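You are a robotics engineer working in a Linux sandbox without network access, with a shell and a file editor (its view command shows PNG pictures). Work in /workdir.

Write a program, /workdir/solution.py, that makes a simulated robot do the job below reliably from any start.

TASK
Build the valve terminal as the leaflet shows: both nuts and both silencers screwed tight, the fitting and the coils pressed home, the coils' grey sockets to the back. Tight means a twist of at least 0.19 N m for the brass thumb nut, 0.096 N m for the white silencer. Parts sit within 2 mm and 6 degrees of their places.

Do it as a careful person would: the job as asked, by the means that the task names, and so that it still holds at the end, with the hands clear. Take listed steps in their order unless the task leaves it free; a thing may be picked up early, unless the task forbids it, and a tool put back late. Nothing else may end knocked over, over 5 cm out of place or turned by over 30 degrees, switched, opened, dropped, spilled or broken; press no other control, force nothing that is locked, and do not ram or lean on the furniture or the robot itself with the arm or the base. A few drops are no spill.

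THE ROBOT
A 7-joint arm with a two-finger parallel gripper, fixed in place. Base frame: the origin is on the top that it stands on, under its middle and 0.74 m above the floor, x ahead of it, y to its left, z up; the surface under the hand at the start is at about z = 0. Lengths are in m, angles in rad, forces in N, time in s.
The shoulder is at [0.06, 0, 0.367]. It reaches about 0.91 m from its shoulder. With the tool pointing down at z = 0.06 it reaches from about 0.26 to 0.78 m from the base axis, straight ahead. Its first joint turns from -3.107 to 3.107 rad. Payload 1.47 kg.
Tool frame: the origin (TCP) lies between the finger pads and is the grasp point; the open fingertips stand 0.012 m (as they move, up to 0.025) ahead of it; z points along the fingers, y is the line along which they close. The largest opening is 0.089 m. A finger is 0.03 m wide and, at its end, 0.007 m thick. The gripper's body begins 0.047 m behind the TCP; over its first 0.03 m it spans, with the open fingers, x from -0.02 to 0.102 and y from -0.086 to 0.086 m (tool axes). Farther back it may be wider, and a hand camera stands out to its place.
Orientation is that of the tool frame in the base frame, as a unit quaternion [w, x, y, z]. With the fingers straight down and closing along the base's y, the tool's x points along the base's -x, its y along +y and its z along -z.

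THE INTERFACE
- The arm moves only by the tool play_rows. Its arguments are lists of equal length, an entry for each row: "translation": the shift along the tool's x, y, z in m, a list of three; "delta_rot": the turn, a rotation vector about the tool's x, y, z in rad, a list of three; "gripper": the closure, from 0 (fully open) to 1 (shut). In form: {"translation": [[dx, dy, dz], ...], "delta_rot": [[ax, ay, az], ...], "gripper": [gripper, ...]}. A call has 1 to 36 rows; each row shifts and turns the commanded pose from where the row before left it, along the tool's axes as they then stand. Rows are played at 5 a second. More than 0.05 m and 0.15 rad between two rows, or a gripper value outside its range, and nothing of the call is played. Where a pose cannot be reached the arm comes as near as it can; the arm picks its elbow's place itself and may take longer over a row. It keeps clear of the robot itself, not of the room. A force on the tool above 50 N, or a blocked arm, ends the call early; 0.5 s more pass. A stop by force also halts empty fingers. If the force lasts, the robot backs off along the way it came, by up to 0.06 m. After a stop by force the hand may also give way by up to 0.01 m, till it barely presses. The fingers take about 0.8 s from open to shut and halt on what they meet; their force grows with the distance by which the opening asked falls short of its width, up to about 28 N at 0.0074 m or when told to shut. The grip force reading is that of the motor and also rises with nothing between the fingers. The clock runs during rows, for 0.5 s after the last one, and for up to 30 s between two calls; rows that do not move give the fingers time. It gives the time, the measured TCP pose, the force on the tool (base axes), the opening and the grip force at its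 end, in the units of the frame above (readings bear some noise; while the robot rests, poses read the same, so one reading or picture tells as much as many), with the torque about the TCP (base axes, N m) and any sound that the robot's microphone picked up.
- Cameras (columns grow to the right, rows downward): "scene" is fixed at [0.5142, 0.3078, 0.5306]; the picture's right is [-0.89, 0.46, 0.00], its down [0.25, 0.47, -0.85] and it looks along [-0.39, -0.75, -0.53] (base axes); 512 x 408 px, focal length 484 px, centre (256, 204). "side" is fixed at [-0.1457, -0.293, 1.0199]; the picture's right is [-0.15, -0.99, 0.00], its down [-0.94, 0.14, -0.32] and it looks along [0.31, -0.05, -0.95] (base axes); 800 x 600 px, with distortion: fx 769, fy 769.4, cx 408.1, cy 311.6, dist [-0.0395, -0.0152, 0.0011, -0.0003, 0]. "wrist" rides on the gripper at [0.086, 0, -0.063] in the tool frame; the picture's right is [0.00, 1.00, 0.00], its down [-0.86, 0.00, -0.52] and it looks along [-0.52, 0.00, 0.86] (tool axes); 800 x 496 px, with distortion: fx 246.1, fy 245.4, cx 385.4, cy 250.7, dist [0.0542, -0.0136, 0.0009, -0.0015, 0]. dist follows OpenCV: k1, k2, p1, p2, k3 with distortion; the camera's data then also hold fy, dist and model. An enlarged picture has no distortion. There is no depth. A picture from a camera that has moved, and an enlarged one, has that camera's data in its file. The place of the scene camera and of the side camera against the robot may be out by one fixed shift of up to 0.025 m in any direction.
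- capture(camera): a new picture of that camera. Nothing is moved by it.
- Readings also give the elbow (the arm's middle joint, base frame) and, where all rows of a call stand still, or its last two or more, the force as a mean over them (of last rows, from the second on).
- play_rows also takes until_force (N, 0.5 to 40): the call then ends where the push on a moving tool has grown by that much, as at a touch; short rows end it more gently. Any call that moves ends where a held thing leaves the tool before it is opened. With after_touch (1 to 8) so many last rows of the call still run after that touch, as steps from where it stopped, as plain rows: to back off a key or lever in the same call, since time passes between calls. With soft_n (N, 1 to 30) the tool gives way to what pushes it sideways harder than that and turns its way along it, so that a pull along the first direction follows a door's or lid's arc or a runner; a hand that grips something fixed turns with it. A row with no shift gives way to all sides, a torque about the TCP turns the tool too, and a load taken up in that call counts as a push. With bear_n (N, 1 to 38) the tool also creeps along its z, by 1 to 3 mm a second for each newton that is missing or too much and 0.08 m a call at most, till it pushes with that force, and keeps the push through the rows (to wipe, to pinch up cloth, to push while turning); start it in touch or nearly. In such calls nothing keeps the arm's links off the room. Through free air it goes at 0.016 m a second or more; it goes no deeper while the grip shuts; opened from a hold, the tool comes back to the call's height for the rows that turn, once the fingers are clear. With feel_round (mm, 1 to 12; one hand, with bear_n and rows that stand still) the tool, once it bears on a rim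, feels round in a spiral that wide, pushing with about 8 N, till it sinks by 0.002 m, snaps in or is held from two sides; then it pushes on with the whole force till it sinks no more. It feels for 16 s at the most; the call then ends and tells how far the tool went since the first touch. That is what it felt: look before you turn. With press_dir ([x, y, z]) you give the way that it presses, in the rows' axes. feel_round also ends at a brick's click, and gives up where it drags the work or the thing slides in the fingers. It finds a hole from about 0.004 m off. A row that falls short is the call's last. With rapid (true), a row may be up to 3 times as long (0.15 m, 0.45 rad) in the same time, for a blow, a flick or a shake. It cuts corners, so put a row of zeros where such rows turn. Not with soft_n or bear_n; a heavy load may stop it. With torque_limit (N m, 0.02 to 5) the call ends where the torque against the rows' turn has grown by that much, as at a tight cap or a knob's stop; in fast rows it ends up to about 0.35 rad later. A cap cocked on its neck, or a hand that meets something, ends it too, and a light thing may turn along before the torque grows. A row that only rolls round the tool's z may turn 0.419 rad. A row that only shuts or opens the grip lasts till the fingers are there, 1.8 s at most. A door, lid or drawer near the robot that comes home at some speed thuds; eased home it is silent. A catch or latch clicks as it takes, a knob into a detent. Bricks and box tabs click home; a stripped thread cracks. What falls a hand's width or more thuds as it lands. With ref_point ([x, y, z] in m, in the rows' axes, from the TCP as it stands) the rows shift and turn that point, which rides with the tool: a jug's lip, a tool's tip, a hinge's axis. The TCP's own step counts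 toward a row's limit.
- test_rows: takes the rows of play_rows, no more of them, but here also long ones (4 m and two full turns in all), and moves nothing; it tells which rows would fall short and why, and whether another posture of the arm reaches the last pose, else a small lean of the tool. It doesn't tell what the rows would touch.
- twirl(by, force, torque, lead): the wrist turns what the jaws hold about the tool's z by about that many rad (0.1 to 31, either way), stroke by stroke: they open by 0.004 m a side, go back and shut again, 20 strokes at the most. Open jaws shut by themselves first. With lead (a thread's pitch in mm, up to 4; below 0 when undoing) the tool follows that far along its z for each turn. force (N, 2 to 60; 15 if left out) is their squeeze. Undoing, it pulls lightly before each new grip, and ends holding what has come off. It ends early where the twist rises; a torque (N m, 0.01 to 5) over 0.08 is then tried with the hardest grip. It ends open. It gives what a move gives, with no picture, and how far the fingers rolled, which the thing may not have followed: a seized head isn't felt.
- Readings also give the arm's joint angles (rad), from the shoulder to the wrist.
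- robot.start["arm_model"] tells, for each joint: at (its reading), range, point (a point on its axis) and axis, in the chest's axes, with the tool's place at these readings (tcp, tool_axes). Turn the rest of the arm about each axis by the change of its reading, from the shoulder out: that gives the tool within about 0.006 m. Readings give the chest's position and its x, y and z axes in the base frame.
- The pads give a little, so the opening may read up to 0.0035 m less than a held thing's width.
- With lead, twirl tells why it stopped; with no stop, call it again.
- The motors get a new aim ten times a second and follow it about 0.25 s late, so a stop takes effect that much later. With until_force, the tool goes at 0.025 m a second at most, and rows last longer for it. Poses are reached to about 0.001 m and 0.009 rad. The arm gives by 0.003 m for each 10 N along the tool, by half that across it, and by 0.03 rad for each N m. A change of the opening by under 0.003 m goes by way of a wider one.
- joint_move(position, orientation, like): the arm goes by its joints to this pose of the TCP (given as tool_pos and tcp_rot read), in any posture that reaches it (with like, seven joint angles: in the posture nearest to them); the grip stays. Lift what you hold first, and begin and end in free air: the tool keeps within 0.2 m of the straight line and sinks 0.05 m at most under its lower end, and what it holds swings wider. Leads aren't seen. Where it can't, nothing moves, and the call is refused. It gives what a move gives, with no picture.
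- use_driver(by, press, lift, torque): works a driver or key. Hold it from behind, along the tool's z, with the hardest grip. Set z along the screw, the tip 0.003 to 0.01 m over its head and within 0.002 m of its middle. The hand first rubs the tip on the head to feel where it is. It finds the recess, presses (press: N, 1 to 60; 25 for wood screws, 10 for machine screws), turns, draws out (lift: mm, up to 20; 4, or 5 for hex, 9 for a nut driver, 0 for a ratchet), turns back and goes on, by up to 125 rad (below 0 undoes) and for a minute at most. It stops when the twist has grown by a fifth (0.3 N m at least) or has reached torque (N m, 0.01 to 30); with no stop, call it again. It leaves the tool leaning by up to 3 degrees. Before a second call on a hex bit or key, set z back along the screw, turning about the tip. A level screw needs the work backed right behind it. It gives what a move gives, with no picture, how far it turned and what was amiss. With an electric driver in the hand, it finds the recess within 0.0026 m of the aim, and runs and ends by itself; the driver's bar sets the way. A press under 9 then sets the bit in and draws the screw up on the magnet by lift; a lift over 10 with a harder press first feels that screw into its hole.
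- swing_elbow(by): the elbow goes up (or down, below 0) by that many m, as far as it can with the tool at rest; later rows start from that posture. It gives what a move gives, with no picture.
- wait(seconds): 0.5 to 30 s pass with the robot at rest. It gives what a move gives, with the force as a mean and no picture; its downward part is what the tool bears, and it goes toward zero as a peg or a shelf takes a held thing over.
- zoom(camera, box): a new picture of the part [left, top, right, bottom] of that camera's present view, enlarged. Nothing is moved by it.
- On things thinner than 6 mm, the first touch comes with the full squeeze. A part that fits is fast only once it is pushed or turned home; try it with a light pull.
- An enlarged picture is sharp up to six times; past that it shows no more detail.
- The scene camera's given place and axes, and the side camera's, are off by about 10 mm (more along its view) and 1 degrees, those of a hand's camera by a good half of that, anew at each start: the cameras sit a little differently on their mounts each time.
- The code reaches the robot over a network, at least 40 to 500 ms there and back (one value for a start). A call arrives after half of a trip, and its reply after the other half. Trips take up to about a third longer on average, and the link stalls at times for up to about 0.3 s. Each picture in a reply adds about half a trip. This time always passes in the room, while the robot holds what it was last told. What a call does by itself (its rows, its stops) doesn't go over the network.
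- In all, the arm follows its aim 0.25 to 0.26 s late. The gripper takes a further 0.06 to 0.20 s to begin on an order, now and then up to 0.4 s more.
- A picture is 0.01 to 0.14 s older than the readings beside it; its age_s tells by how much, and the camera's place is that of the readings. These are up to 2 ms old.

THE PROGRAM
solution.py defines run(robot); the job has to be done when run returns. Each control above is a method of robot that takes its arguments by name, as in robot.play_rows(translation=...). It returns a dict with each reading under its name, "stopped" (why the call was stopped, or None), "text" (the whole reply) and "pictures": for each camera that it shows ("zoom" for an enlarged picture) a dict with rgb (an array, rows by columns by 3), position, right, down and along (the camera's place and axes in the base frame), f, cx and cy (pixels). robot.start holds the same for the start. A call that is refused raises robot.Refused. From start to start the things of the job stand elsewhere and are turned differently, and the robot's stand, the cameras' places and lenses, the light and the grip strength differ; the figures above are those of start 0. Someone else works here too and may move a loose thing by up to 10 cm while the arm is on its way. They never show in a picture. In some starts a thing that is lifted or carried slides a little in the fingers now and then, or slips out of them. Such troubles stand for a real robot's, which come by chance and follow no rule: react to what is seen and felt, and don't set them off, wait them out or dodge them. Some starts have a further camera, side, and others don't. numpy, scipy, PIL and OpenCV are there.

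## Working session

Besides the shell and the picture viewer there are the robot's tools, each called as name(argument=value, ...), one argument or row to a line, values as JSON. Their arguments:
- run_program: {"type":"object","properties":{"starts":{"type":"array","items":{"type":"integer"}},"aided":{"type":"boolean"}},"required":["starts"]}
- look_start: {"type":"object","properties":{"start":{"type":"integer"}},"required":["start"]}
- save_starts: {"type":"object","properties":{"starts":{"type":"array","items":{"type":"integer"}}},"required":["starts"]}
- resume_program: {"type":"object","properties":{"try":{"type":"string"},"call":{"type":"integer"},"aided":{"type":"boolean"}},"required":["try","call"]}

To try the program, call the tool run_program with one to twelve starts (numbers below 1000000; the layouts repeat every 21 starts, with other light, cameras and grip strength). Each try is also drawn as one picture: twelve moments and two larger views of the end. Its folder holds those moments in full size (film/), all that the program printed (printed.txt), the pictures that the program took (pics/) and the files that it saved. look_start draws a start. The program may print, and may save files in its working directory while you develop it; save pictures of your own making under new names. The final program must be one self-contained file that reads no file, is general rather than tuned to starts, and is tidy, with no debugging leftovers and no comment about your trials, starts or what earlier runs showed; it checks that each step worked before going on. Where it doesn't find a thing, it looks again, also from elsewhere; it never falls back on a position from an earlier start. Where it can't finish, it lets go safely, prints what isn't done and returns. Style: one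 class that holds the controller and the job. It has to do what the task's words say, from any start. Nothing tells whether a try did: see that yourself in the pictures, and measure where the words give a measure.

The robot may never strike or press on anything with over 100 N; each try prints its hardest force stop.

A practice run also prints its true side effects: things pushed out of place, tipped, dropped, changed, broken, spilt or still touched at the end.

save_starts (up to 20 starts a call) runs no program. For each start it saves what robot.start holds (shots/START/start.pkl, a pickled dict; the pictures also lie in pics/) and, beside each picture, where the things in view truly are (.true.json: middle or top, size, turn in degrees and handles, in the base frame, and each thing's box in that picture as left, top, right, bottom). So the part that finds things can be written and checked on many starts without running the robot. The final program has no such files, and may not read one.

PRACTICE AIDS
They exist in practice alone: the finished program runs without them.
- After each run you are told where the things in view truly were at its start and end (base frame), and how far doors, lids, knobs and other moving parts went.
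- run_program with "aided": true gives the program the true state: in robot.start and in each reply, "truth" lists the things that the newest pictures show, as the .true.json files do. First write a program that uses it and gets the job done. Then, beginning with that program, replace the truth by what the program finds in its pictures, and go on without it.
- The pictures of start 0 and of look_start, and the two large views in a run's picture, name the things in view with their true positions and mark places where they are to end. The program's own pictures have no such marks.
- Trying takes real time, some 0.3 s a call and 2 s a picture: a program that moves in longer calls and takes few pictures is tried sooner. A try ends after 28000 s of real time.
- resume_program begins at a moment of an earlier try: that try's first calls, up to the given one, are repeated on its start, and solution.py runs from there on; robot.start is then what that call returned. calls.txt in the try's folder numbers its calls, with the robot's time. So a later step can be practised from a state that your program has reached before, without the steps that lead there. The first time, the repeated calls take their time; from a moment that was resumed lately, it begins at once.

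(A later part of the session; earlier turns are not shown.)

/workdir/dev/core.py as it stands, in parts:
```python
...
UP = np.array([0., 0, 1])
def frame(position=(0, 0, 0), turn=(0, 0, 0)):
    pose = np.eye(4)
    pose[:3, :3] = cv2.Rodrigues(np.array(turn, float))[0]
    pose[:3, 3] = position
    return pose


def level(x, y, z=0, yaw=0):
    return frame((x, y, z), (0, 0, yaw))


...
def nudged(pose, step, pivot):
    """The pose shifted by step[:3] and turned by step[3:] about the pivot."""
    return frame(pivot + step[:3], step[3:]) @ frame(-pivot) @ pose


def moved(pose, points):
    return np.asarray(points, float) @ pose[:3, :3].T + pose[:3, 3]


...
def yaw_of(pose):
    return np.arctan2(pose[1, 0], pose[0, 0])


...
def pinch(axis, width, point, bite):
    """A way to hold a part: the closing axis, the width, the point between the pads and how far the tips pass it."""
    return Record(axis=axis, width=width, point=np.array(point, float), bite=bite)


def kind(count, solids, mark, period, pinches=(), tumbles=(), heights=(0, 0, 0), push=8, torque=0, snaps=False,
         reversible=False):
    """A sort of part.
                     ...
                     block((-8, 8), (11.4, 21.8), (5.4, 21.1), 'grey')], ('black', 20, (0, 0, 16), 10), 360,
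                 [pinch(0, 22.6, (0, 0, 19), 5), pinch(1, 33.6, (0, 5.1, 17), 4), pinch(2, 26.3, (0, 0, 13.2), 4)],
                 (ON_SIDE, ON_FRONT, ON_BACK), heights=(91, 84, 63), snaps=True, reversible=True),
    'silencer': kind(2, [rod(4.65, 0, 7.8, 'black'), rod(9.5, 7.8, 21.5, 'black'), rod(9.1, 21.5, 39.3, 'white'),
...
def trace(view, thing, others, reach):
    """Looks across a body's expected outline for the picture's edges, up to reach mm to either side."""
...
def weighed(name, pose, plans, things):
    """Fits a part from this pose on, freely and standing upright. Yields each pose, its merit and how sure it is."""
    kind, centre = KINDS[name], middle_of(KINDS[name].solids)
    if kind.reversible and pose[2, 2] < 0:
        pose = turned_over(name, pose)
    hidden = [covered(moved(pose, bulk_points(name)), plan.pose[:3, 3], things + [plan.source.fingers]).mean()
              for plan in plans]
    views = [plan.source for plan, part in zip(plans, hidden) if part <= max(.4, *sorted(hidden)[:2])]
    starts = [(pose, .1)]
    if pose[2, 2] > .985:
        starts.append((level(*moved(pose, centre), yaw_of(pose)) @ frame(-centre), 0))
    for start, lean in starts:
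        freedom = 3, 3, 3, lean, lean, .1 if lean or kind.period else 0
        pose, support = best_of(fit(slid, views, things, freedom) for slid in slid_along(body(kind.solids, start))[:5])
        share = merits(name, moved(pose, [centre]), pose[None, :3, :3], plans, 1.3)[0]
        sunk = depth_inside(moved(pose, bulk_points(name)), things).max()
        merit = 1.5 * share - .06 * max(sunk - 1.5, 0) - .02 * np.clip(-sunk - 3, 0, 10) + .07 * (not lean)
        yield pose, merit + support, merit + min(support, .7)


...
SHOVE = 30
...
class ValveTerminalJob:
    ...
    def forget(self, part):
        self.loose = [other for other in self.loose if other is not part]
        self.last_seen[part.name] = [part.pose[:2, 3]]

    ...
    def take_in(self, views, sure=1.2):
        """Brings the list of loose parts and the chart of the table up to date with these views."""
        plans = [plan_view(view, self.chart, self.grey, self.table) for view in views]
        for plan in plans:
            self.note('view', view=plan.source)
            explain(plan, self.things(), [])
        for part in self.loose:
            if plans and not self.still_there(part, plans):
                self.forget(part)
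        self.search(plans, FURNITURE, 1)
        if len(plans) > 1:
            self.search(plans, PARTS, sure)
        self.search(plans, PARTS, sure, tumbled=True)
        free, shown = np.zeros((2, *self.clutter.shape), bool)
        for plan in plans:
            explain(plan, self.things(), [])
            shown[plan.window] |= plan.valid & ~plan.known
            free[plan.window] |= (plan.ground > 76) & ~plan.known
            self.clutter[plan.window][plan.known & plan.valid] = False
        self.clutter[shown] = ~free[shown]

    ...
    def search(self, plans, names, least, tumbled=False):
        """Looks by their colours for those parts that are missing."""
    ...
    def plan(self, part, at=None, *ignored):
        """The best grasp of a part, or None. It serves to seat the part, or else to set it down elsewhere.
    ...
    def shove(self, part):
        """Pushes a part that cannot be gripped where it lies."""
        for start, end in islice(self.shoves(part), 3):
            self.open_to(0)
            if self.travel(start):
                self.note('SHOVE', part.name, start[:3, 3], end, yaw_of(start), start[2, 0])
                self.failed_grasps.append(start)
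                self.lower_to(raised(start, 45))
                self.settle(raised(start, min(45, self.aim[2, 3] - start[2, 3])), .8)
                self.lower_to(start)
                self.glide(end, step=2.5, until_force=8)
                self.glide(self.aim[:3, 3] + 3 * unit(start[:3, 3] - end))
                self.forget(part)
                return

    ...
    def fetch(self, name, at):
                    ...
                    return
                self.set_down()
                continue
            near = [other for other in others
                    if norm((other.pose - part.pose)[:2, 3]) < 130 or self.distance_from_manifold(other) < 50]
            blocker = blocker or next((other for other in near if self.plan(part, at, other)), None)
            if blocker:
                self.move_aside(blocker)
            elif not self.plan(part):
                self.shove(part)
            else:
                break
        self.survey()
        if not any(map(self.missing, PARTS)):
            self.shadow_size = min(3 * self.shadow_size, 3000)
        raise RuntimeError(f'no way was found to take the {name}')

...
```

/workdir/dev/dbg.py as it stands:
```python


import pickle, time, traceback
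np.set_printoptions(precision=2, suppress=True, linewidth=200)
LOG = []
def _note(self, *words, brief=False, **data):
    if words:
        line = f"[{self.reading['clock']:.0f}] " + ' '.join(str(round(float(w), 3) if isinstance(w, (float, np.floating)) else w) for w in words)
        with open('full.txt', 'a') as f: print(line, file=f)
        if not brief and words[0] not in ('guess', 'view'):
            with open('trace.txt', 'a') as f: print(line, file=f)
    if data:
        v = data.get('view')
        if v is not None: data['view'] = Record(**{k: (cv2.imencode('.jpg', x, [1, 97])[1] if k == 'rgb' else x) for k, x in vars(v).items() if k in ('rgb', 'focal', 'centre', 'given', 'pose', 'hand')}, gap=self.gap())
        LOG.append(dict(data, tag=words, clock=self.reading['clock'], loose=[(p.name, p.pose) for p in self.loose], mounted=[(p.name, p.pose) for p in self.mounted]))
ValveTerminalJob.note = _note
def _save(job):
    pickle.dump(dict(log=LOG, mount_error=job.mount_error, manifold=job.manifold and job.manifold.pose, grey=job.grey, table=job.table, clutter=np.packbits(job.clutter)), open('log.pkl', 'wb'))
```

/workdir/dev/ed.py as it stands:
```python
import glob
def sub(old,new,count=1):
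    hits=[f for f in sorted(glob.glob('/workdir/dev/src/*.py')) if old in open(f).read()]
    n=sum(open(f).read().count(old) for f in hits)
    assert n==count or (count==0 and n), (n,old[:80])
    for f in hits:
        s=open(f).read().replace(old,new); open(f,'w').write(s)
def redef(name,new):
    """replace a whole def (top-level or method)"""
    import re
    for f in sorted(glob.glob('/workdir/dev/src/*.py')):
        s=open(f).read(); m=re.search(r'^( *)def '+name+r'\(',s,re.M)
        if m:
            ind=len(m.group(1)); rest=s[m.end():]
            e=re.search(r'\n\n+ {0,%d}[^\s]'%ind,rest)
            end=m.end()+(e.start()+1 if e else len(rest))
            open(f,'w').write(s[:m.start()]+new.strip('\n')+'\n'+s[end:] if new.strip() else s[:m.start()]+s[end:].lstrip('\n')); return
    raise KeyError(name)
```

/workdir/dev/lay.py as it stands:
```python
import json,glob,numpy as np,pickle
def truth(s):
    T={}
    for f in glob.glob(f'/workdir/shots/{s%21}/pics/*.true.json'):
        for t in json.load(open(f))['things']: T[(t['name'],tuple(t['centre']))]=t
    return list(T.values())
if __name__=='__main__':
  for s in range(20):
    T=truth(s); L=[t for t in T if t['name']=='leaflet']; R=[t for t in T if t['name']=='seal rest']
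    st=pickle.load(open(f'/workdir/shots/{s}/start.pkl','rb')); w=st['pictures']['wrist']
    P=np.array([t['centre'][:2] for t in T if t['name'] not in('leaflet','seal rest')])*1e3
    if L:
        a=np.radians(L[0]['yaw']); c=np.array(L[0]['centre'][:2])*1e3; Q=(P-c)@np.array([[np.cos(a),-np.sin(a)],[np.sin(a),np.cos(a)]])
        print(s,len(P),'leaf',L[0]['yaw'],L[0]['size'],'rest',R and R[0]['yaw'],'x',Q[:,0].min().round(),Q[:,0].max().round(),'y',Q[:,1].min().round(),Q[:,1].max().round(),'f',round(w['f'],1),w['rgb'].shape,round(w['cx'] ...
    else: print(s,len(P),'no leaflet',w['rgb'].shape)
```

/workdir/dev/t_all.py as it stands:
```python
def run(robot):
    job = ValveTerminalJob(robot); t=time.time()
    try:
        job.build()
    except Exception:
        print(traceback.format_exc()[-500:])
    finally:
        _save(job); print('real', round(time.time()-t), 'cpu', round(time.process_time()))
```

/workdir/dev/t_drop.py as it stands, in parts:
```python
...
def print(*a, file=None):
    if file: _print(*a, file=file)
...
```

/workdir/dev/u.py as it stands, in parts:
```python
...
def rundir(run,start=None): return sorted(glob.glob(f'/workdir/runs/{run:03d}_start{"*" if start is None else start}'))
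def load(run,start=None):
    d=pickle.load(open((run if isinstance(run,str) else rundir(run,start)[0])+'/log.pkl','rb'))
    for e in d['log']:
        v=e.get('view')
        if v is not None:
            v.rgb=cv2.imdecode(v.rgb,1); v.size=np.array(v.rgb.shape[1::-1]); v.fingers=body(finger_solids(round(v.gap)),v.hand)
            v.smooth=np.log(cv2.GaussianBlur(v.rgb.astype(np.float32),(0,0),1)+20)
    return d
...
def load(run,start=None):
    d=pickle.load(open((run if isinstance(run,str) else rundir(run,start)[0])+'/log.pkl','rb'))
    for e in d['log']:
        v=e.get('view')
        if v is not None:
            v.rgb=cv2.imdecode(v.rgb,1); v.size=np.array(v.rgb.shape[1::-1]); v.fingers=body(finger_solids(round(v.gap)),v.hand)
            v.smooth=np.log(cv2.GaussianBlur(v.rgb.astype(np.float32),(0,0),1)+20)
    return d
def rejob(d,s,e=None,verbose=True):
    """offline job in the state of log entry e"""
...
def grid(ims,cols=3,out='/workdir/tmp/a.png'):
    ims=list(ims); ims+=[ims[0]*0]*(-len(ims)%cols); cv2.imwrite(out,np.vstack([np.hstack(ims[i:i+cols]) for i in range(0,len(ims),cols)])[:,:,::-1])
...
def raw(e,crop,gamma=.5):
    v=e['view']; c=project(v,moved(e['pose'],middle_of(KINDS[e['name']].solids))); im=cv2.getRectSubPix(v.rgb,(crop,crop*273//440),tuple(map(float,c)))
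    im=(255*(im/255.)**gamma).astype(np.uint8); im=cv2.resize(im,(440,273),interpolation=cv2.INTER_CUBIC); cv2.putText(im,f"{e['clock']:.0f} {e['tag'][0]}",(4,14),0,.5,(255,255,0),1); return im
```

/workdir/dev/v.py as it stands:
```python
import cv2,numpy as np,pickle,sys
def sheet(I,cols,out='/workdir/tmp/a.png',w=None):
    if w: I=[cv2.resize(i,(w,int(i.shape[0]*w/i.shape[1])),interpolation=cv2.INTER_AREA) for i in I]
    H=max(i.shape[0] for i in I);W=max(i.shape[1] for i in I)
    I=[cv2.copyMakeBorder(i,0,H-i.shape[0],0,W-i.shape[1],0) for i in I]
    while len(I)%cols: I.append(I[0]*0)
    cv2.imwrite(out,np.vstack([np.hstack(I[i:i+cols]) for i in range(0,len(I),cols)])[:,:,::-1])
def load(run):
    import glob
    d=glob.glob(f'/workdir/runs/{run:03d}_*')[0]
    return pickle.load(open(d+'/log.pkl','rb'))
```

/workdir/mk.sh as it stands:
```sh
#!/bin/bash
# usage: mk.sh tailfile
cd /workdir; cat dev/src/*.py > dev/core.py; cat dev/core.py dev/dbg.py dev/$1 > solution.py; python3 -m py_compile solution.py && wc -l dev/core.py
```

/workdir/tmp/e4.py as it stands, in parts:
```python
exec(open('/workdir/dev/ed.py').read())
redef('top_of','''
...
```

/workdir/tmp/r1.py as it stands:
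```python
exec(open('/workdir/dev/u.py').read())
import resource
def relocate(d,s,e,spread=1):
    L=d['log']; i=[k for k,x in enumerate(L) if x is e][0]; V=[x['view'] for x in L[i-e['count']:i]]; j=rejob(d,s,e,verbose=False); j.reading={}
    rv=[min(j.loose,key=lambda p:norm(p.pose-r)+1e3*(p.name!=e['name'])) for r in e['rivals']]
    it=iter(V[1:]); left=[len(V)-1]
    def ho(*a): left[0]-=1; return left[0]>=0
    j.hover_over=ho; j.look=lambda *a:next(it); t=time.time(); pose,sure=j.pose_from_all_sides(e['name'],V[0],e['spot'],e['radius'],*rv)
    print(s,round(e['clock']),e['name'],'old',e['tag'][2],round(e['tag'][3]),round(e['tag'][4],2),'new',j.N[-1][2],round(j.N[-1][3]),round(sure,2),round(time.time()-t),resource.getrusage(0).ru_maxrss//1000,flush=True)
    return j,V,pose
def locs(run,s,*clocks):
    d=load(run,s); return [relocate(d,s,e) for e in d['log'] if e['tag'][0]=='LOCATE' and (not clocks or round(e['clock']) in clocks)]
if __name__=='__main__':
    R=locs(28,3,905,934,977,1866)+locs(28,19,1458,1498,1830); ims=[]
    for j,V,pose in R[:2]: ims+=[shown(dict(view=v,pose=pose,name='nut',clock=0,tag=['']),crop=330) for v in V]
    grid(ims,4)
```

```bash
cd /workdir && cat > tmp/e1.py <<'EOF'
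exec(open('/workdir/dev/ed.py').read())
sub('''    starts = [(pose, .1)]
    if pose[2, 2] > .985:
        starts.append((level(*moved(pose, centre), yaw_of(pose)) @ frame(-centre), 0))
''','''    starts, axis = [(pose, .1)], np.abs(pose[2, :3]).argmax() if kind.period else 2
    if abs(pose[2, axis]) > .985:
        upward = pose[:3, axis] * np.sign(pose[2, axis])
        starts.append((nudged(pose, np.r_[0, 0, 0, np.cross(upward, UP)], moved(pose, centre)), 0))
''')
sub('freely and standing upright','freely and lying flat')
sub('''                 [pinch(0, 22.6, (0, 0, 19), 5), pinch(1, 33.6, (0, 5.1, 17), 4), pinch(2, 26.3, (0, 0, 13.2), 4)],
''','''                 [pinch(0, 22.6, (0, 0, 19), 5), pinch(1, 33.6, (0, 5.1, 17), 4), pinch(2, 26.3, (0, 0, 13.2), 4),
                  pinch(0, 22.6, (0, 0, 7.4), 5)],
''')
sub('''        """Pushes a part that cannot be gripped where it lies."""''','''        """Pushes a part that cannot be gripped where it lies; tells whether there was a way to."""''')
sub('''                self.forget(part)
                return

    def move_aside''','''                self.forget(part)
                return True
        return False

    def move_aside''')
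sub('''            elif not self.plan(part):
                self.shove(part)
            else:
                break
''','''            elif self.plan(part) or not self.shove(part):
                break
''')
EOF
python3 tmp/e1.py; cat > tmp/q.py <<'EOF'
exec(open('/workdir/tmp/r1.py').read().split("if __name__")[0])
d=load(30,6); 
for c in (1422,1747):
    e=[e for e in d['log'] if e['tag'][0]=='LOCATE' and round(e['clock'])==c][0]
    j=rejob(d,6,e); p=min((p for p in j.loose if p.name=='coil'),key=j.distance_from_manifold); p.pose=e['pose']; print(j.plan(p,(0,16)) is not None)
locs(30,17,1563,1610,1793,1409); locs(30,0,565,1004); locs(29,10,905,1605)
EOF
python3 tmp/q.py; cat dev/src/20_see.py | sed -n 1,160p
```

```text
plan coil 22.33 1 pitch -33.0 roll 0 side 2 room 4.5 width 22.6
True
plan coil 22.69 1 pitch -33.0 roll 0 side 2 room 4.5 width 22.6
True
17 1409 coil old [ 436.69 -258.7    17.73] 95 1.09 new [ 436.39 -258.72   16.6 ] 90 1.15 5 305
17 1563 coil old [ 433.23 -262.19   12.27] 95 1.19 new [ 434.15 -262.49   11.01] 90 1.36 5 337
17 1610 coil old [ 433.35 -263.38   12.62] 96 1.19 new [ 434.47 -263.57   11.  ] 90 1.4 5 367
17 1793 coil old [469.03 -86.45  75.51] 178 1.34 new [469.03 -86.44  75.51] 178 1.31 6 402
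0 565 nut old [ 206.04 -256.68   42.06] 90 1.28 new [ 206.06 -256.55   42.15] 89 1.34 5 402
0 1004 nut old [  59.44 -870.36   10.97] 179 1.5 new [  59.46 -870.34   11.11] 179 1.51 4 430
10 905 nut old [ 488.22 -133.62   81.04] 107 1.36 new [ 488.23 -133.6    81.1 ] 107 1.35 6 430
10 1605 coil old [487.63 -34.79  11.82] 86 1.17 new [487.23 -34.55  11.  ] 90 1.21 6 430


# Pictures

def project(view, points, camera=None):
    camera = view.pose if camera is None else camera
    local = (points - camera[:3, 3]) @ camera[:3, :3]
    return view.centre + view.focal * local[..., :2] / np.maximum(local[..., 2:], 1)


def inside(view, pixels, border=2):
    return ((pixels > border) & (pixels < view.size - 1 - border)).all(-1)


def onto_plane(view, pixels, z):
    slopes = (np.array(pixels, float) - view.centre) / view.focal
    rays = np.c_[slopes, np.ones(len(slopes))] @ view.pose[:3, :3].T
    return view.pose[:3, 3] + rays * (view.pose[2, 3] - z) / np.maximum(-rays[:, 2:], .05)


def sample(image, pixels):
    pixels = np.ascontiguousarray(pixels, np.float32)
    return cv2.remap(image, pixels, None, cv2.INTER_LINEAR, borderMode=cv2.BORDER_REPLICATE)


def peaks(score, least, span):
    rows, columns = np.nonzero((score > least) & (score >= cv2.dilate(score, np.ones((span, span), np.uint8))))
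    return np.c_[rows, columns][np.argsort(-score[rows, columns])]


def trace(view, thing, others, reach):
    """Looks across a body's expected outline for the picture's edges, up to reach mm to either side."""
    eye = view.pose[:3, 3]
    points, tangents = contour(thing, eye, 1.3)
    seen = inside(view, project(view, points), 4) & ~covered(points, eye, [thing, view.fingers, *others])
    points, tangents = points[seen], tangents[seen]
    if len(points) < 12:
        return None
    pixels = project(view, points)
    normals = unit(project(view, points + .1 * tangents) - pixels)[:, ::-1] * (1, -1)
    scale = view.focal / ((points - eye) @ view.pose[:3, 2]).mean()
    half = int(2 * reach * scale) + 3
    offsets = np.arange(-half, half + 1) / 2
    profiles = sample(view.smooth, pixels[:, None] + normals[:, None] * offsets[:, None])
    slopes = norm(np.gradient(profiles, axis=1), axis=2) * 2
    crest = (slopes[:, 1:-1] >= slopes[:, :-2]) & (slopes[:, 1:-1] >= slopes[:, 2:])
    merit = crest * np.sqrt(slopes[:, 1:-1]) * np.exp(-.5 * (offsets[1:-1] / offsets[-1]) ** 2)
    best, row = merit.argmax(1) + 1, np.arange(len(points))
    before, top, after = (slopes[row, best + k] for k in (-1, 0, 1))
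    shift = offsets[best] + np.clip((after - before) / np.maximum(2 * top - before - after, 1e-6), -1, 1) / 4
    weights = np.clip((top - .015) / .025, 0, 1) * (merit.max(1) > 0)
    return Record(view=view, points=points, normals=normals, scale=scale, weights=weights,
                  found=pixels + normals * shift[:, None])


def misses(edges, points, camera=None):
    return ((project(edges.view, points, camera) - edges.found) * edges.normals).sum(1) / edges.scale


def fit(thing, views, others, freedom, axes=np.eye(3), reaches=(2.5, 1.8, 1.2, .8, .6, .6), crosswise=False):
    """Fits a body to the edges in the views; freedom bounds its shifts and turns along the given axes.

    Gives the pose and the share of the expected outline that the least convincing picture bears out. With crosswise,
    only edges that run across the picture count, as only these tell of a change in height.
    """
    pivot = moved(thing.pose, middle_of(thing.solids))
    basis = np.kron(np.eye(2), axes) * freedom
    state, pose, support = np.zeros(6), thing.pose, 0
    for reach in reaches:
        traced = [trace(view, body(thing.solids, pose), others, reach) for view in views]
        traced = [edges for edges in traced if edges]
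        if not traced:
            return pose, 0

        def errors(trial):
            change = nudged(thing.pose, basis @ trial, pivot) @ inv(pose)
            return np.concatenate([misses(edges, moved(change, edges.points)) for edges in traced])

        heed = np.concatenate([edges.normals[:, 1] ** (4 * crosswise) for edges in traced])
        weights = heed * np.concatenate([edges.weights for edges in traced])
        error = errors(state)
        slopes = np.array([errors(state + step) - error for step in np.eye(6) * .01]).T / .01
        change = np.zeros(6)
        for _ in range(6):
            trust = weights / (1 + ((error + slopes @ change) / (reach / 3)) ** 2)
            change = -np.linalg.solve(slopes.T * trust @ slopes + np.eye(6), slopes.T * trust @ error + state)
        state += change
        pose = nudged(thing.pose, basis @ state, pivot)
        tolerance = max(.35, .8 / min(edges.scale for edges in traced))
        borne = weights * (np.abs(error + slopes @ change) < tolerance)
        firsts = np.cumsum([0] + [len(edges.points) for edges in traced[:-1]])
        support = (np.add.reduceat(borne, firsts) / np.add.reduceat(heed, firsts)).min()
    return pose, support


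def best_of(fits):
    return max(fits, key=lambda result: result[1])


def find_manifold(view):
    """The manifold's pose in this view, guessed from its grid of air holes and proved by its edges, or None."""
    width, height = view.size
    corners = onto_plane(view, [(0, 0), (width, 0), (0, height), (width, height)], DECK)[:, :2]
    low, cell = np.maximum(corners.min(0), view.pose[:2, 3] - 450), .6
    xs, ys = (np.arange(a, b, cell) for a, b in zip(low, np.minimum(corners.max(0), view.pose[:2, 3] + 450)))
    pixels = project(view, lattice(xs, ys, [DECK])).reshape(len(xs), len(ys), 2)
    shade = sample(view.smooth, pixels).mean(2)
    dark = (cv2.GaussianBlur(shade, (0, 0), 5) - cv2.GaussianBlur(shade, (0, 0), 2)) * inside(view, pixels)
    spots = low @ (1, 1j) + cell * peaks(dark, .05, 7)[:700] @ (1, 1j)
    first, last = np.nonzero(np.abs(np.abs(spots - spots[:, None]) / 76 - 1) < .16)
    if not len(first):
        return None
    middles, steps = (spots[first] + spots[last]) / 2, (spots[last] - spots[first]) / 76
    grid = np.array(AIR_HOLES) @ (1, 1j)
    nearest = cKDTree(np.c_[spots.real, spots.imag])
    places = middles[:, None] + steps[:, None] * grid
    distances, matches = nearest.query(np.stack([places.real, places.imag], -1))
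    scores = np.maximum(0, 1 - (distances / 2) ** 2).sum(1)
    best, most = None, .45
    for index in np.argsort(-scores)[:6]:
        if scores[index] < 6:
            break
        used = distances[index] < 2
        step, middle = np.polyfit(grid[used], spots[matches[index, used]], 1)
        seen = view.pose[:3, 3] + ((middle.real, middle.imag, DECK) - view.pose[:3, 3]) / abs(step)
        guess = body(MANIFOLD, level(*seen - (0, 0, DECK), np.angle(step)))
        pose, support = fit(guess, [view], [], (5, 5, 5, .02, .02, .03), reaches=(3.5, 2.5, 1.8, 1.2, .8, .6))
        if support > most:
            best, most = pose, support
    return best


def given_mount(views):
    """Where the pictures' own data place the camera on the tool, leaving out a common offset of the readings."""
    turns = np.array([view.read[:3, :3] for view in views])
    shifts = np.array([(view.given - view.read)[:3, 3] for view in views])
    terms = np.concatenate([np.c_[turn, np.eye(3)[:, :2]] for turn in turns])
    return frame(np.linalg.lstsq(terms, shifts.ravel(), rcond=None)[0][:3],
                 np.mean([turn_of(inv(view.read) @ view.given) for view in views], 0))


def adjust_mount(sightings, manifold):
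    """The camera mount's error, the manifold's pose that agrees best with all sightings, and their scatter."""
    traced = [(one.edges, moved(inv(one.pose), one.edges.points)) for one in sightings]
    spread = np.array([8, 8, 8, .015, .015, .015, 50, 50, .2, .005, .005])

    def unpack(state):
        values = state * spread
        return frame(values[:3], values[3:6]), manifold @ level(*values[6:8], 0, values[8]), values[9:]

    def errors(state):
        mount, pose, lean = unpack(state)
        return np.concatenate([state * .7] + [
            edges.weights * misses(edges, moved(pose, points), nudged(
                edges.view.given @ mount, np.r_[0, 0, 0, lean, 0], edges.view.hand[:3, 3]))
            for edges, points in traced])

    state = least_squares(errors, np.zeros(11)).x
    state = least_squares(errors, state, loss='soft_l1', f_scale=.15).x
    return (*unpack(state)[:2], np.median(np.abs(errors(state))))
```

```bash
cd /workdir && ./mk.sh t_all.py; cat > tmp/chk.py <<'EOF'
import sys,glob,re
for f in sorted(glob.glob(f'/workdir/runs/{int(sys.argv[1]):03d}_start*')):
    try: T=open(f+'/trace.txt').read().split('\n')
    except FileNotFoundError: continue
    print(f.split('/')[-1],'|',' | '.join(l[:60] for l in T if re.search('TROUBLE|SHOVE|SLIP|FELT|no route|PRESSED',l))[:900],'| LOC',sum('LOCATE' in l for l in T))
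EOF
```

```text
1979 dev/core.py
```

run_program(
  starts=[22,23,26,30,33,34],
)

```text
start 22: the program ran to its end; ended at 1586 s after 808 calls; force stops 0; side effects: none; picture: runs/031_start22/film.png
truly, at the start (base frame, m): green seal plate middle [0.252, 0.132, 0.018], turned -42.0 degrees; blue valve middle [0.351, 0.205, 0.029], turned -54.0 degrees; green seal plate middle [0.292, 0.096, 0.018], turned -42.0 degrees; red valve middle [0.249, -0.115, 0.029], turned -158.0 degrees; green seal plate middle [0.332, 0.06, 0.018], turned -42.0 degrees; yellow valve middle [0.443, -0.283, 0.029], turned 97.0 degrees; clamp bar middle [0.509, 0.01, 0.006], turned 166.0 degrees; black solenoid coil middle [0.691, -0.144, 0.013], turned -33.0 degrees; black solenoid coil middle [0.789, -0.318, 0.013], turned -31.0 degrees; black solenoid coil middle [0.7, -0.227, 0.013], turned 176.0 degrees; brass thumb nut middle [0.78, -0.207, 0.011], turned 23.0 degrees; brass thumb nut middle [0.469, -0.442, 0.011], turned -5.0 degrees; white silencer middle [0.611, -0.128, 0.022], turned 144.0 degrees; white silencer middle [0.51, -0.249, 0.022], turned 103.0 degrees; blue supply fitting middle [0.835, -0.276, 0.014], turned 49.0 degrees; seal rest middle [0.292, 0.096, 0.008], turned -42.0 degrees
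truly, at the end (base frame, m): green seal plate middle [0.481, -0.127, 0.032], turned -45.0 degrees; blue valve middle [0.427, -0.074, 0.062], turned -44.0 degrees; green seal plate middle [0.454, -0.101, 0.032], turned 135.0 degrees; red valve middle [0.454, -0.101, 0.062], turned -44.0 degrees; green seal plate middle [0.427, -0.074, 0.032], turned -45.0 degrees; yellow valve middle [0.481, -0.127, 0.062], turned -45.0 degrees; clamp bar middle [0.446, -0.11, 0.069], turned 135.0 degrees; black solenoid coil middle [0.442, -0.059, 0.076], turned -44.0 degrees; black solenoid coil middle [0.496, -0.112, 0.076], turned -45.0 degrees; black solenoid coil middle [0.469, -0.085, 0.076], turned -44.0 degrees; brass thumb nut middle [0.398, -0.063, 0.086], turned -48.0 degrees; brass thumb nut middle [0.492, -0.156, 0.086], turned -5.0 degrees; white silencer middle [0.532, -0.17, 0.045], turned 147.0 degrees; white silencer middle [0.385, -0.023, 0.045], turned 150.0 degrees; blue supply fitting middle [0.421, -0.038, 0.035], turned -37.0 degrees; leaflet middle [0.682, 0.092, 0.133], turned -44.0 degrees
Trouble: the plate slipped out of the fingers.
Trouble: the nut slipped out of the fingers.
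Trouble: the nut slipped out of the fingers.
The valve terminal is built.
real 967 cpu 125

start 23: the program ran to its end; ended at 1535 s after 603 calls; force stops 0; side effects: none; picture: runs/031_start23/film.png
truly, at the start (base frame, m): green seal plate middle [0.204, 0.15, 0.018], turned -41.0 degrees; blue valve middle [0.28, -0.033, 0.029], turned -109.0 degrees; green seal plate middle [0.244, 0.114, 0.018], turned -41.0 degrees; red valve middle [0.407, 0.225, 0.029], turned 136.0 degrees; green seal plate middle [0.285, 0.078, 0.018], turned -41.0 degrees; yellow valve middle [0.279, -0.133, 0.029], turned -20.0 degrees; clamp bar middle [0.572, -0.01, 0.006], turned 134.0 degrees; black solenoid coil middle [0.717, -0.256, 0.013], turned 106.0 degrees; black solenoid coil middle [0.462, 0.035, 0.013], turned -70.0 degrees; black solenoid coil middle [0.42, -0.272, 0.013], turned -39.0 degrees; brass thumb nut middle [0.357, -0.112, 0.011], turned 8.0 degrees; brass thumb nut middle [0.676, -0.158, 0.011], turned -169.0 degrees; white silencer middle [0.797, -0.252, 0.022], turned -84.0 degrees; white silencer middle [0.6, -0.142, 0.022], turned -115.0 degrees; blue supply fitting middle [0.492, -0.278, 0.014], turned 25.0 degrees; leaflet middle [0.671, 0.103, 0.133], turned -46.0 degrees
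truly, at the end (base frame, m): green seal plate middle [0.481, -0.128, 0.032], turned -45.0 degrees; blue valve middle [0.427, -0.074, 0.062], turned -45.0 degrees; green seal plate middle [0.454, -0.1, 0.032], turned -45.0 degrees; red valve middle [0.454, -0.101, 0.062], turned -44.0 degrees; green seal plate middle [0.428, -0.074, 0.032], turned -45.0 degrees; yellow valve middle [0.481, -0.128, 0.062], turned -45.0 degrees; clamp bar middle [0.445, -0.111, 0.069], turned 135.0 degrees; black solenoid coil middle [0.496, -0.113, 0.076], turned -45.0 degrees; black solenoid coil middle [0.442, -0.059, 0.076], turned -44.0 degrees; black solenoid coil middle [0.468, -0.086, 0.076], turned -43.0 degrees; brass thumb nut middle [0.398, -0.063, 0.086], turned -8.0 degrees; brass thumb nut middle [0.492, -0.156, 0.086], turned 175.0 degrees; white silencer middle [0.532, -0.17, 0.045], turned -85.0 degrees; white silencer middle [0.385, -0.023, 0.045], turned -115.0 degrees; blue supply fitting middle [0.421, -0.038, 0.035], turned 92.0 degrees; leaflet middle [0.671, 0.103, 0.133], turned -46.0 degrees
The valve terminal is built.
real 850 cpu 66

start 26: the program ran to its end; ended at 2010 s after 1019 calls; force stops 0; side effects: none; picture: runs/031_start26/film.png
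truly, at the start (base frame, m): green seal plate middle [0.637, 0.361, 0.018], turned -118.0 degrees; blue valve middle [0.819, 0.229, 0.029], turned -122.0 degrees; green seal plate middle [0.612, 0.313, 0.018], turned -118.0 degrees; red valve middle [0.309, 0.326, 0.029], turned -39.0 degrees; green seal plate middle [0.587, 0.265, 0.018], turned -118.0 degrees; yellow valve middle [0.712, 0.206, 0.029], turned 81.0 degrees; clamp bar middle [0.52, 0.136, 0.006], turned 48.0 degrees; black solenoid coil middle [0.268, -0.235, 0.013], turned -15.0 degrees; black solenoid coil middle [0.227, 0.193, 0.013], turned 159.0 degrees; black solenoid coil middle [0.192, -0.264, 0.013], turned 134.0 degrees; brass thumb nut middle [0.324, 0.198, 0.011], turned -71.0 degrees; brass thumb nut middle [0.107, -0.182, 0.011], turned 28.0 degrees; white silencer middle [0.376, -0.044, 0.022], turned -42.0 degrees; white silencer middle [0.306, -0.06, 0.022], turned -96.0 degrees; blue supply fitting middle [0.171, 0.049, 0.014], turned -103.0 degrees; fitting holder middle [0.193, -0.048, 0.007], turned -135.0 degrees
truly, at the end (base frame, m): green seal plate middle [0.368, 0.084, 0.032], turned -135.0 degrees; blue valve middle [0.421, 0.139, 0.062], turned -135.0 degrees; green seal plate middle [0.395, 0.112, 0.032], turned -135.0 degrees; red valve middle [0.394, 0.112, 0.062], turned -134.0 degrees; green seal plate middle [0.421, 0.139, 0.032], turned -135.0 degrees; yellow valve middle [0.367, 0.084, 0.062], turned -135.0 degrees; clamp bar middle [0.385, 0.12, 0.069], turned 45.0 degrees; black solenoid coil middle [0.409, 0.097, 0.076], turned -135.0 degrees; black solenoid coil middle [0.436, 0.124, 0.076], turned -135.0 degrees; black solenoid coil middle [0.382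, 0.069, 0.076], turned -135.0 degrees; brass thumb nut middle [0.432, 0.167, 0.086], turned -90.0 degrees; brass thumb nut middle [0.338, 0.074, 0.086], turned 102.0 degrees; white silencer middle [0.325, 0.034, 0.045], turned 5.0 degrees; white silencer middle [0.472, 0.181, 0.045], turned -49.0 degrees; blue supply fitting middle [0.457, 0.145, 0.035], turned -148.0 degrees; fitting holder middle [0.193, -0.048, 0.007], turned -135.0 degrees
Trouble: the coil slipped out of the fingers.
Trouble: the coil slipped out of the fingers.
Trouble: the coil does not snap in and has to be turned over.
Trouble: the coil slipped out of the fingers.
Trouble: the coil slipped out of the fingers.
Trouble: the coil does not snap in and has to be turned over.
The valve terminal is built.
real 1180 cpu 157

start 30: the program ran to its end; ended at 1288 s after 613 calls; force stops 0; side effects: none; picture: runs/031_start30/film.png
truly, at the start (base frame, m): green seal plate middle [0.146, 0.307, 0.018], turned 0.0 degrees; blue valve middle [0.439, 0.1, 0.029], turned 146.0 degrees; green seal plate middle [0.2, 0.307, 0.018], turned 0.0 degrees; red valve middle [0.263, 0.124, 0.029], turned -8.0 degrees; green seal plate middle [0.254, 0.307, 0.018], turned 0.0 degrees; yellow valve middle [0.121, 0.429, 0.029], turned 90.0 degrees; clamp bar middle [0.395, 0.334, 0.006], turned -17.0 degrees; black solenoid coil middle [0.333, 0.258, 0.013], turned 161.0 degrees; black solenoid coil middle [0.707, 0.006, 0.013], turned -115.0 degrees; black solenoid coil middle [0.791, 0.359, 0.013], turned -32.0 degrees; brass thumb nut middle [0.431, 0.263, 0.011], turned -89.0 degrees; brass thumb nut middle [0.583, -0.042, 0.011], turned -120.0 degrees; white silencer middle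 [0.306, 0.054, 0.022], turned 85.0 degrees; white silencer middle [0.738, 0.306, 0.022], turned 147.0 degrees; blue supply fitting middle [0.7, 0.41, 0.014], turned 165.0 degrees; fitting holder middle [0.698, 0.17, 0.007], turned 0.0 degrees
truly, at the end (base frame, m): green seal plate middle [0.481, 0.2, 0.032], turned 0.0 degrees; blue valve middle [0.404, 0.2, 0.062], turned 1.0 degrees; green seal plate middle [0.443, 0.2, 0.032], turned 0.0 degrees; red valve middle [0.442, 0.2, 0.062], turned 1.0 degrees; green seal plate middle [0.405, 0.2, 0.032], turned 0.0 degrees; yellow valve middle [0.481, 0.2, 0.062], turned 0.0 degrees; clamp bar middle [0.443, 0.187, 0.069], turned 0.0 degrees; black solenoid coil middle [0.404, 0.221, 0.076], turned 0.0 degrees; black solenoid coil middle [0.442, 0.221, 0.076], turned 0.0 degrees; black solenoid coil middle [0.48, 0.221, 0.076], turned 0.0 degrees; brass thumb nut middle [0.377, 0.187, 0.086], turned -173.0 degrees; brass thumb nut middle [0.508, 0.187, 0.086], turned -114.0 degrees; white silencer middle [0.339, 0.206, 0.045], turned 87.0 degrees; white silencer middle [0.547, 0.206, 0.045], turned 126.0 degrees; blue supply fitting middle [0.374, 0.221, 0.035], turned -127.0 degrees; fitting holder middle [0.698, 0.17, 0.007], turned 0.0 degrees
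The valve terminal is built.
real 766 cpu 64

start 33: the program ran to its end; ended at 1480 s after 661 calls; force stops 0; side effects: none; picture: runs/031_start33/film.png
truly, at the start (base frame, m): green seal plate middle [0.21, 0.053, 0.018], turned -33.0 degrees; blue valve middle [0.515, -0.08, 0.029], turned -151.0 degrees; green seal plate middle [0.255, 0.023, 0.018], turned -33.0 degrees; red valve middle [0.357, 0.228, 0.029], turned 106.0 degrees; green seal plate middle [0.3, -0.007, 0.018], turned -33.0 degrees; yellow valve middle [0.415, 0.007, 0.029], turned -171.0 degrees; clamp bar middle [0.593, -0.204, 0.006], turned -26.0 degrees; black solenoid coil middle [0.413, -0.279, 0.013], turned 69.0 degrees; black solenoid coil middle [0.471, -0.461, 0.013], turned 44.0 degrees; black solenoid coil middle [0.665, -0.542, 0.013], turned 45.0 degrees; brass thumb nut middle [0.73, -0.284, 0.011], turned 164.0 degrees; brass thumb nut middle [0.635, -0.487, 0.011], turned -168.0 degrees; white silencer middle [0.382, -0.222, 0.022], turned -152.0 degrees; white silencer middle [0.372, -0.341, 0.022], turned 47.0 degrees; blue supply fitting middle [0.653, -0.154, 0.014], turned -25.0 degrees; leaflet middle [0.687, 0.044, 0.133], turned -45.0 degrees
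truly, at the end (base frame, m): green seal plate middle [0.481, -0.198, 0.032], turned -44.0 degrees; blue valve middle [0.427, -0.145, 0.062], turned -44.0 degrees; green seal plate middle [0.454, -0.171, 0.032], turned -45.0 degrees; red valve middle [0.454, -0.171, 0.062], turned -45.0 degrees; green seal plate middle [0.427, -0.144, 0.032], turned -45.0 degrees; yellow valve middle [0.481, -0.199, 0.062], turned -45.0 degrees; clamp bar middle [0.446, -0.18, 0.069], turned -45.0 degrees; black solenoid coil middle [0.442, -0.13, 0.076], turned -44.0 degrees; black solenoid coil middle [0.469, -0.156, 0.076], turned -44.0 degrees; black solenoid coil middle [0.496, -0.184, 0.076], turned -45.0 degrees; brass thumb nut middle [0.399, -0.134, 0.086], turned 167.0 degrees; brass thumb nut middle [0.492, -0.227, 0.086], turned -163.0 degrees; white silencer middle [0.385, -0.094, 0.045], turned -149.0 degrees; white silencer middle [0.532, -0.241, 0.045], turned 72.0 degrees; blue supply fitting middle [0.421, -0.108, 0.035], turned 19.0 degrees; fitting holder middle [0.614, -0.373, 0.007], turned -45.0 degrees
The valve terminal is built.
real 878 cpu 94

start 34: the program ran to its end; ended at 1970 s after 854 calls; force stops 0; side effects: none; picture: runs/031_start34/film.png
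truly, at the start (base frame, m): green seal plate middle [0.26, -0.019, 0.018], turned -116.0 degrees; blue valve middle [0.408, -0.096, 0.029], turned -126.0 degrees; green seal plate middle [0.236, -0.068, 0.018], turned -116.0 degrees; red valve middle [0.334, -0.282, 0.029], turned 145.0 degrees; green seal plate middle [0.213, -0.116, 0.018], turned -116.0 degrees; yellow valve middle [0.354, 0.094, 0.029], turned 106.0 degrees; clamp bar middle [0.394, -0.311, 0.006], turned -83.0 degrees; black solenoid coil middle [0.305, -0.413, 0.013], turned 111.0 degrees; black solenoid coil middle [0.353, -0.495, 0.013], turned -14.0 degrees; black solenoid coil middle [0.306, -0.594, 0.013], turned -63.0 degrees; brass thumb nut middle [0.334, -0.368, 0.011], turned 91.0 degrees; brass thumb nut middle [0.403, -0.433, 0.011], turned 148.0 degrees; white silencer middle [0.081, -0.529, 0.022], turned 14.0 degrees; white silencer middle [0.287, -0.546, 0.022], turned -89.0 degrees; blue supply fitting middle [0.195, -0.718, 0.014], turned 119.0 degrees
truly, at the end (base frame, m): green seal plate middle [0.25, -0.381, 0.032], turned 90.0 degrees; blue valve middle [0.25, -0.304, 0.062], turned -89.0 degrees; green seal plate middle [0.25, -0.342, 0.032], turned -90.0 degrees; red valve middle [0.25, -0.342, 0.062], turned -89.0 degrees; green seal plate middle [0.25, -0.304, 0.032], turned -90.0 degrees; yellow valve middle [0.25, -0.381, 0.062], turned -91.0 degrees; clamp bar middle [0.237, -0.343, 0.069], turned -90.0 degrees; black solenoid coil middle [0.271, -0.342, 0.076], turned -89.0 degrees; black solenoid coil middle [0.271, -0.304, 0.076], turned -90.0 degrees; black solenoid coil middle [0.271, -0.381, 0.076], turned -90.0 degrees; brass thumb nut middle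 [0.237, -0.277, 0.086], turned 4.0 degrees; brass thumb nut middle [0.237, -0.409, 0.086], turned 39.0 degrees; white silencer middle [0.256, -0.447, 0.045], turned 39.0 degrees; white silencer middle [0.256, -0.239, 0.045], turned -86.0 degrees; blue supply fitting middle [0.271, -0.275, 0.035], turned 155.0 degrees; leaflet middle [0.555, -0.343, 0.133], turned -90.0 degrees
Trouble: the fitting is not where it was.
Trouble: the yellow valve slipped out of the fingers.
Trouble: the nut slipped out of the fingers.
The valve terminal is built.
real 1072 cpu 110
```

```bash
cd /workdir && python3 tmp/chk.py 31; cat > tmp/q.py <<'EOF'
exec(open('/workdir/dev/u.py').read())
for r in (26,27,28,29,30):
  for f in rundir(r):
    try: d=pickle.load(open(f+'/log.pkl','rb'))
    except Exception: continue
    out=[]
    for e in d['log']:
        for t in e.get('truth') or []:
            if ('plate' in t['name'] or 'bar' in t['name']) and (t.get('tilt') or 0)>20: out.append((round(e['clock']),t['name'].split()[-1],t['tilt']))
    if out: print(f[-11:],out[:12])
EOF
python3 tmp/q.py
```

```text
031_start22 | [134] PRESSED fitting 0.079 [0.3, 0.4, 2.4] True | [468] TROUBLE the plate slipped out of the fingers  | [622] SLIP | [767] TROUBLE the nut slipped out of the fingers  | [864] TROUBLE the nut slipped out of the fingers  | [1041] FELT [ 0.24 -0.25 -0.1 ] stopped in row 5: it sank an | LOC 6
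031_start23 | [197] FELT [-0.44  0.35 -2.7 ] stopped in row 5: it sank and | [903] PRESSED bar 0.262 [-0.1, 0.2, 0.5] False | LOC 0
031_start26 | [127] PRESSED fitting -0.21 [-0.8, -0.7, 1.5] True | [727] PRESSED bar -0.152 [0.4, -0.3, 0.8] False | [958] PRESSED nut -0.564 [-0.6, -0.2, -0.5] False | [1220] TROUBLE the coil slipped out of the fingers  | [1267] TROUBLE the coil slipped out of the fingers  | [1327] PRESSED coil -0.105 [0.9, -0.7, 1.4] False | [1328] TROUBLE the coil does not snap in and has to be turne | [1598] TROUBLE the coil slipped out of the fingers  | [1669] TROUBLE the coil slipped out of the fingers  | [1814] PRESSED coil 0.048 [0.2, 0.0, 1.0] False | [1815] TROUBLE the coil does not snap in and has to be turne | LOC 11
031_start30 | [130] PRESSED fitting 0.551 [0.3, -0.8, 2.1] True | [750] FELT [-0.13 -0.15 -0.2 ] stopped in row 5: it sank and | LOC 0
031_start33 |  | LOC 2
031_start34 | [114] TROUBLE the fitting is not where it was  | [862] SLIP | [962] TROUBLE the yellow valve slipped out of the fingers  | [1068] PRESSED bar 0.292 [-1.1, 0.0, 0.3] False | [1118] FELT [-0.71 -0.25 -0.3 ] stopped in row 5: it sank an | [1345] TROUBLE the nut slipped out of the fingers  | [1552] FELT [-0.65  0.59 -0.9 ] stopped in row 5: it sank an | [1810] SLIP | LOC 6
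028_start12 [(1208, 'plate', 160), (1239, 'plate', 160), (1412, 'plate', 180)]
028_start15 [(1267, 'plate', 180), (1297, 'plate', 180), (1348, 'plate', 180), (1397, 'plate', 180), (1446, 'plate', 180), (1492, 'plate', 180), (1543, 'plate', 180), (1593, 'plate', 180), (1673, 'plate', 180), (1705, 'plate', 180), (1756, 'plate', 180), (1804, 'plate', 180)]
028_start19 [(896, 'bar', 90), (930, 'bar', 90), (989, 'bar', 90), (1060, 'bar', 90), (1133, 'bar', 90), (1193, 'bar', 90), (1267, 'bar', 90), (1336, 'bar', 90), (1432, 'bar', 90), (1458, 'bar', 90), (1498, 'bar', 90), (1539, 'bar', 90)]
029_start11 [(1356, 'plate', 27), (1384, 'plate', 27)]
/029_start3 [(620, 'bar', 90), (650, 'bar', 90), (687, 'bar', 90), (761, 'bar', 90), (826, 'bar', 90), (892, 'bar', 90), (958, 'bar', 90), (1025, 'bar', 90), (1087, 'bar', 180)]
030_start16 [(862, 'bar', 180)]
```

```bash
cd /workdir && cat > tmp/q.py <<'EOF'
exec(open('/workdir/dev/u.py').read())
ims=[]
d=load(28,15); E=[e for e in d['log'] if e['tag'][0] in('side','inspect') and e.get('name')=='plate']
ims+=[raw(e,230,.7) for e in E if e['clock']>1260][:3]+[raw(e,230,.7) for e in E if e['clock']<1000][:1]
d=load(28,12); E=[e for e in d['log'] if e['tag'][0] in('near',) and e.get('name')=='plate']; print([round(e['clock']) for e in E])
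ims+=[raw(e,450,.7) for e in E[:1]+E[-3:]]
d=load(29,3); E=[e for e in d['log'] if e['tag'][0] in('near','inspect') and e.get('name')=='bar']
ims+=[raw(e,500,.7) for e in E[:2]+E[-2:]]
grid(ims,4)
EOF
python3 tmp/q.py; grep -E "TROUBLE|SHOVE|plan bar|set down|LOCATE|held bar" runs/029_start3/trace.txt | awk -F'[][]' '$2>580' | cut -c1-105 | head -24
```

```text
[1047, 1134, 1167, 1257, 1292, 1321, 1368]
[597] held bar [-1.11 -0.   37.68] gap 15.8
[606] TROUBLE the bar slipped out of the fingers 
[620] LOCATE bar [ 469.74 -145.58   71.61] 89.655 1.092 63.408 4 100
[650] LOCATE bar [ 470.49 -145.87   70.95] 90.016 1.303 62.485 4 100
[687] LOCATE bar [ 470.04 -145.85   71.36] 89.897 1.298 62.894 4 45
[687] plan bar 39.504 3 pitch 0.0 roll 0 side 0 room 7 width 12
[719] held bar [-0.46 -6.   24.21] gap 11.9
[719] plan bar 24.739 1 pitch -25.245 roll 0 side 6 room 4.5 width 16
[734] set down bar [ 352.56 -274.81   17.45] -0.783
[761] LOCATE bar [ 359.13 -269.46    8.12] 90.447 1.553 0.129 4 45
[761] plan bar 39.515 3 pitch 0.0 roll 0 side 0 room 7 width 12
[784] held bar [ 0.24  6.   24.47] gap 12.0
[784] plan bar 3.355 0 pitch 0.0 roll 0 side 0 room 7 width 16
[799] set down bar [ 341.15 -286.3     8.64] 0.784
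[826] LOCATE bar [ 350.29 -278.8     8.24] 90.986 1.531 0.48 4 45
[826] plan bar 39.505 3 pitch 0.0 roll 0 side 0 room 7 width 12
[850] held bar [-0.19  6.   24.35] gap 12.1
[850] plan bar 3.358 0 pitch 0.0 roll 0 side 0 room 7 width 16
[864] set down bar [ 342.69 -284.06    9.8 ] 0.783
[892] LOCATE bar [ 350.54 -276.28    8.18] 90.889 1.592 0.153 4 45
[892] plan bar 39.504 3 pitch 0.0 roll 0 side 0 room 7 width 12
[917] held bar [-0.32  6.   24.6 ] gap 12.2
[917] plan bar 3.355 0 pitch 0.0 roll 0 side 0 room 7 width 16
[931] set down bar [ 341.37 -285.35    7.3 ] 0.783
```

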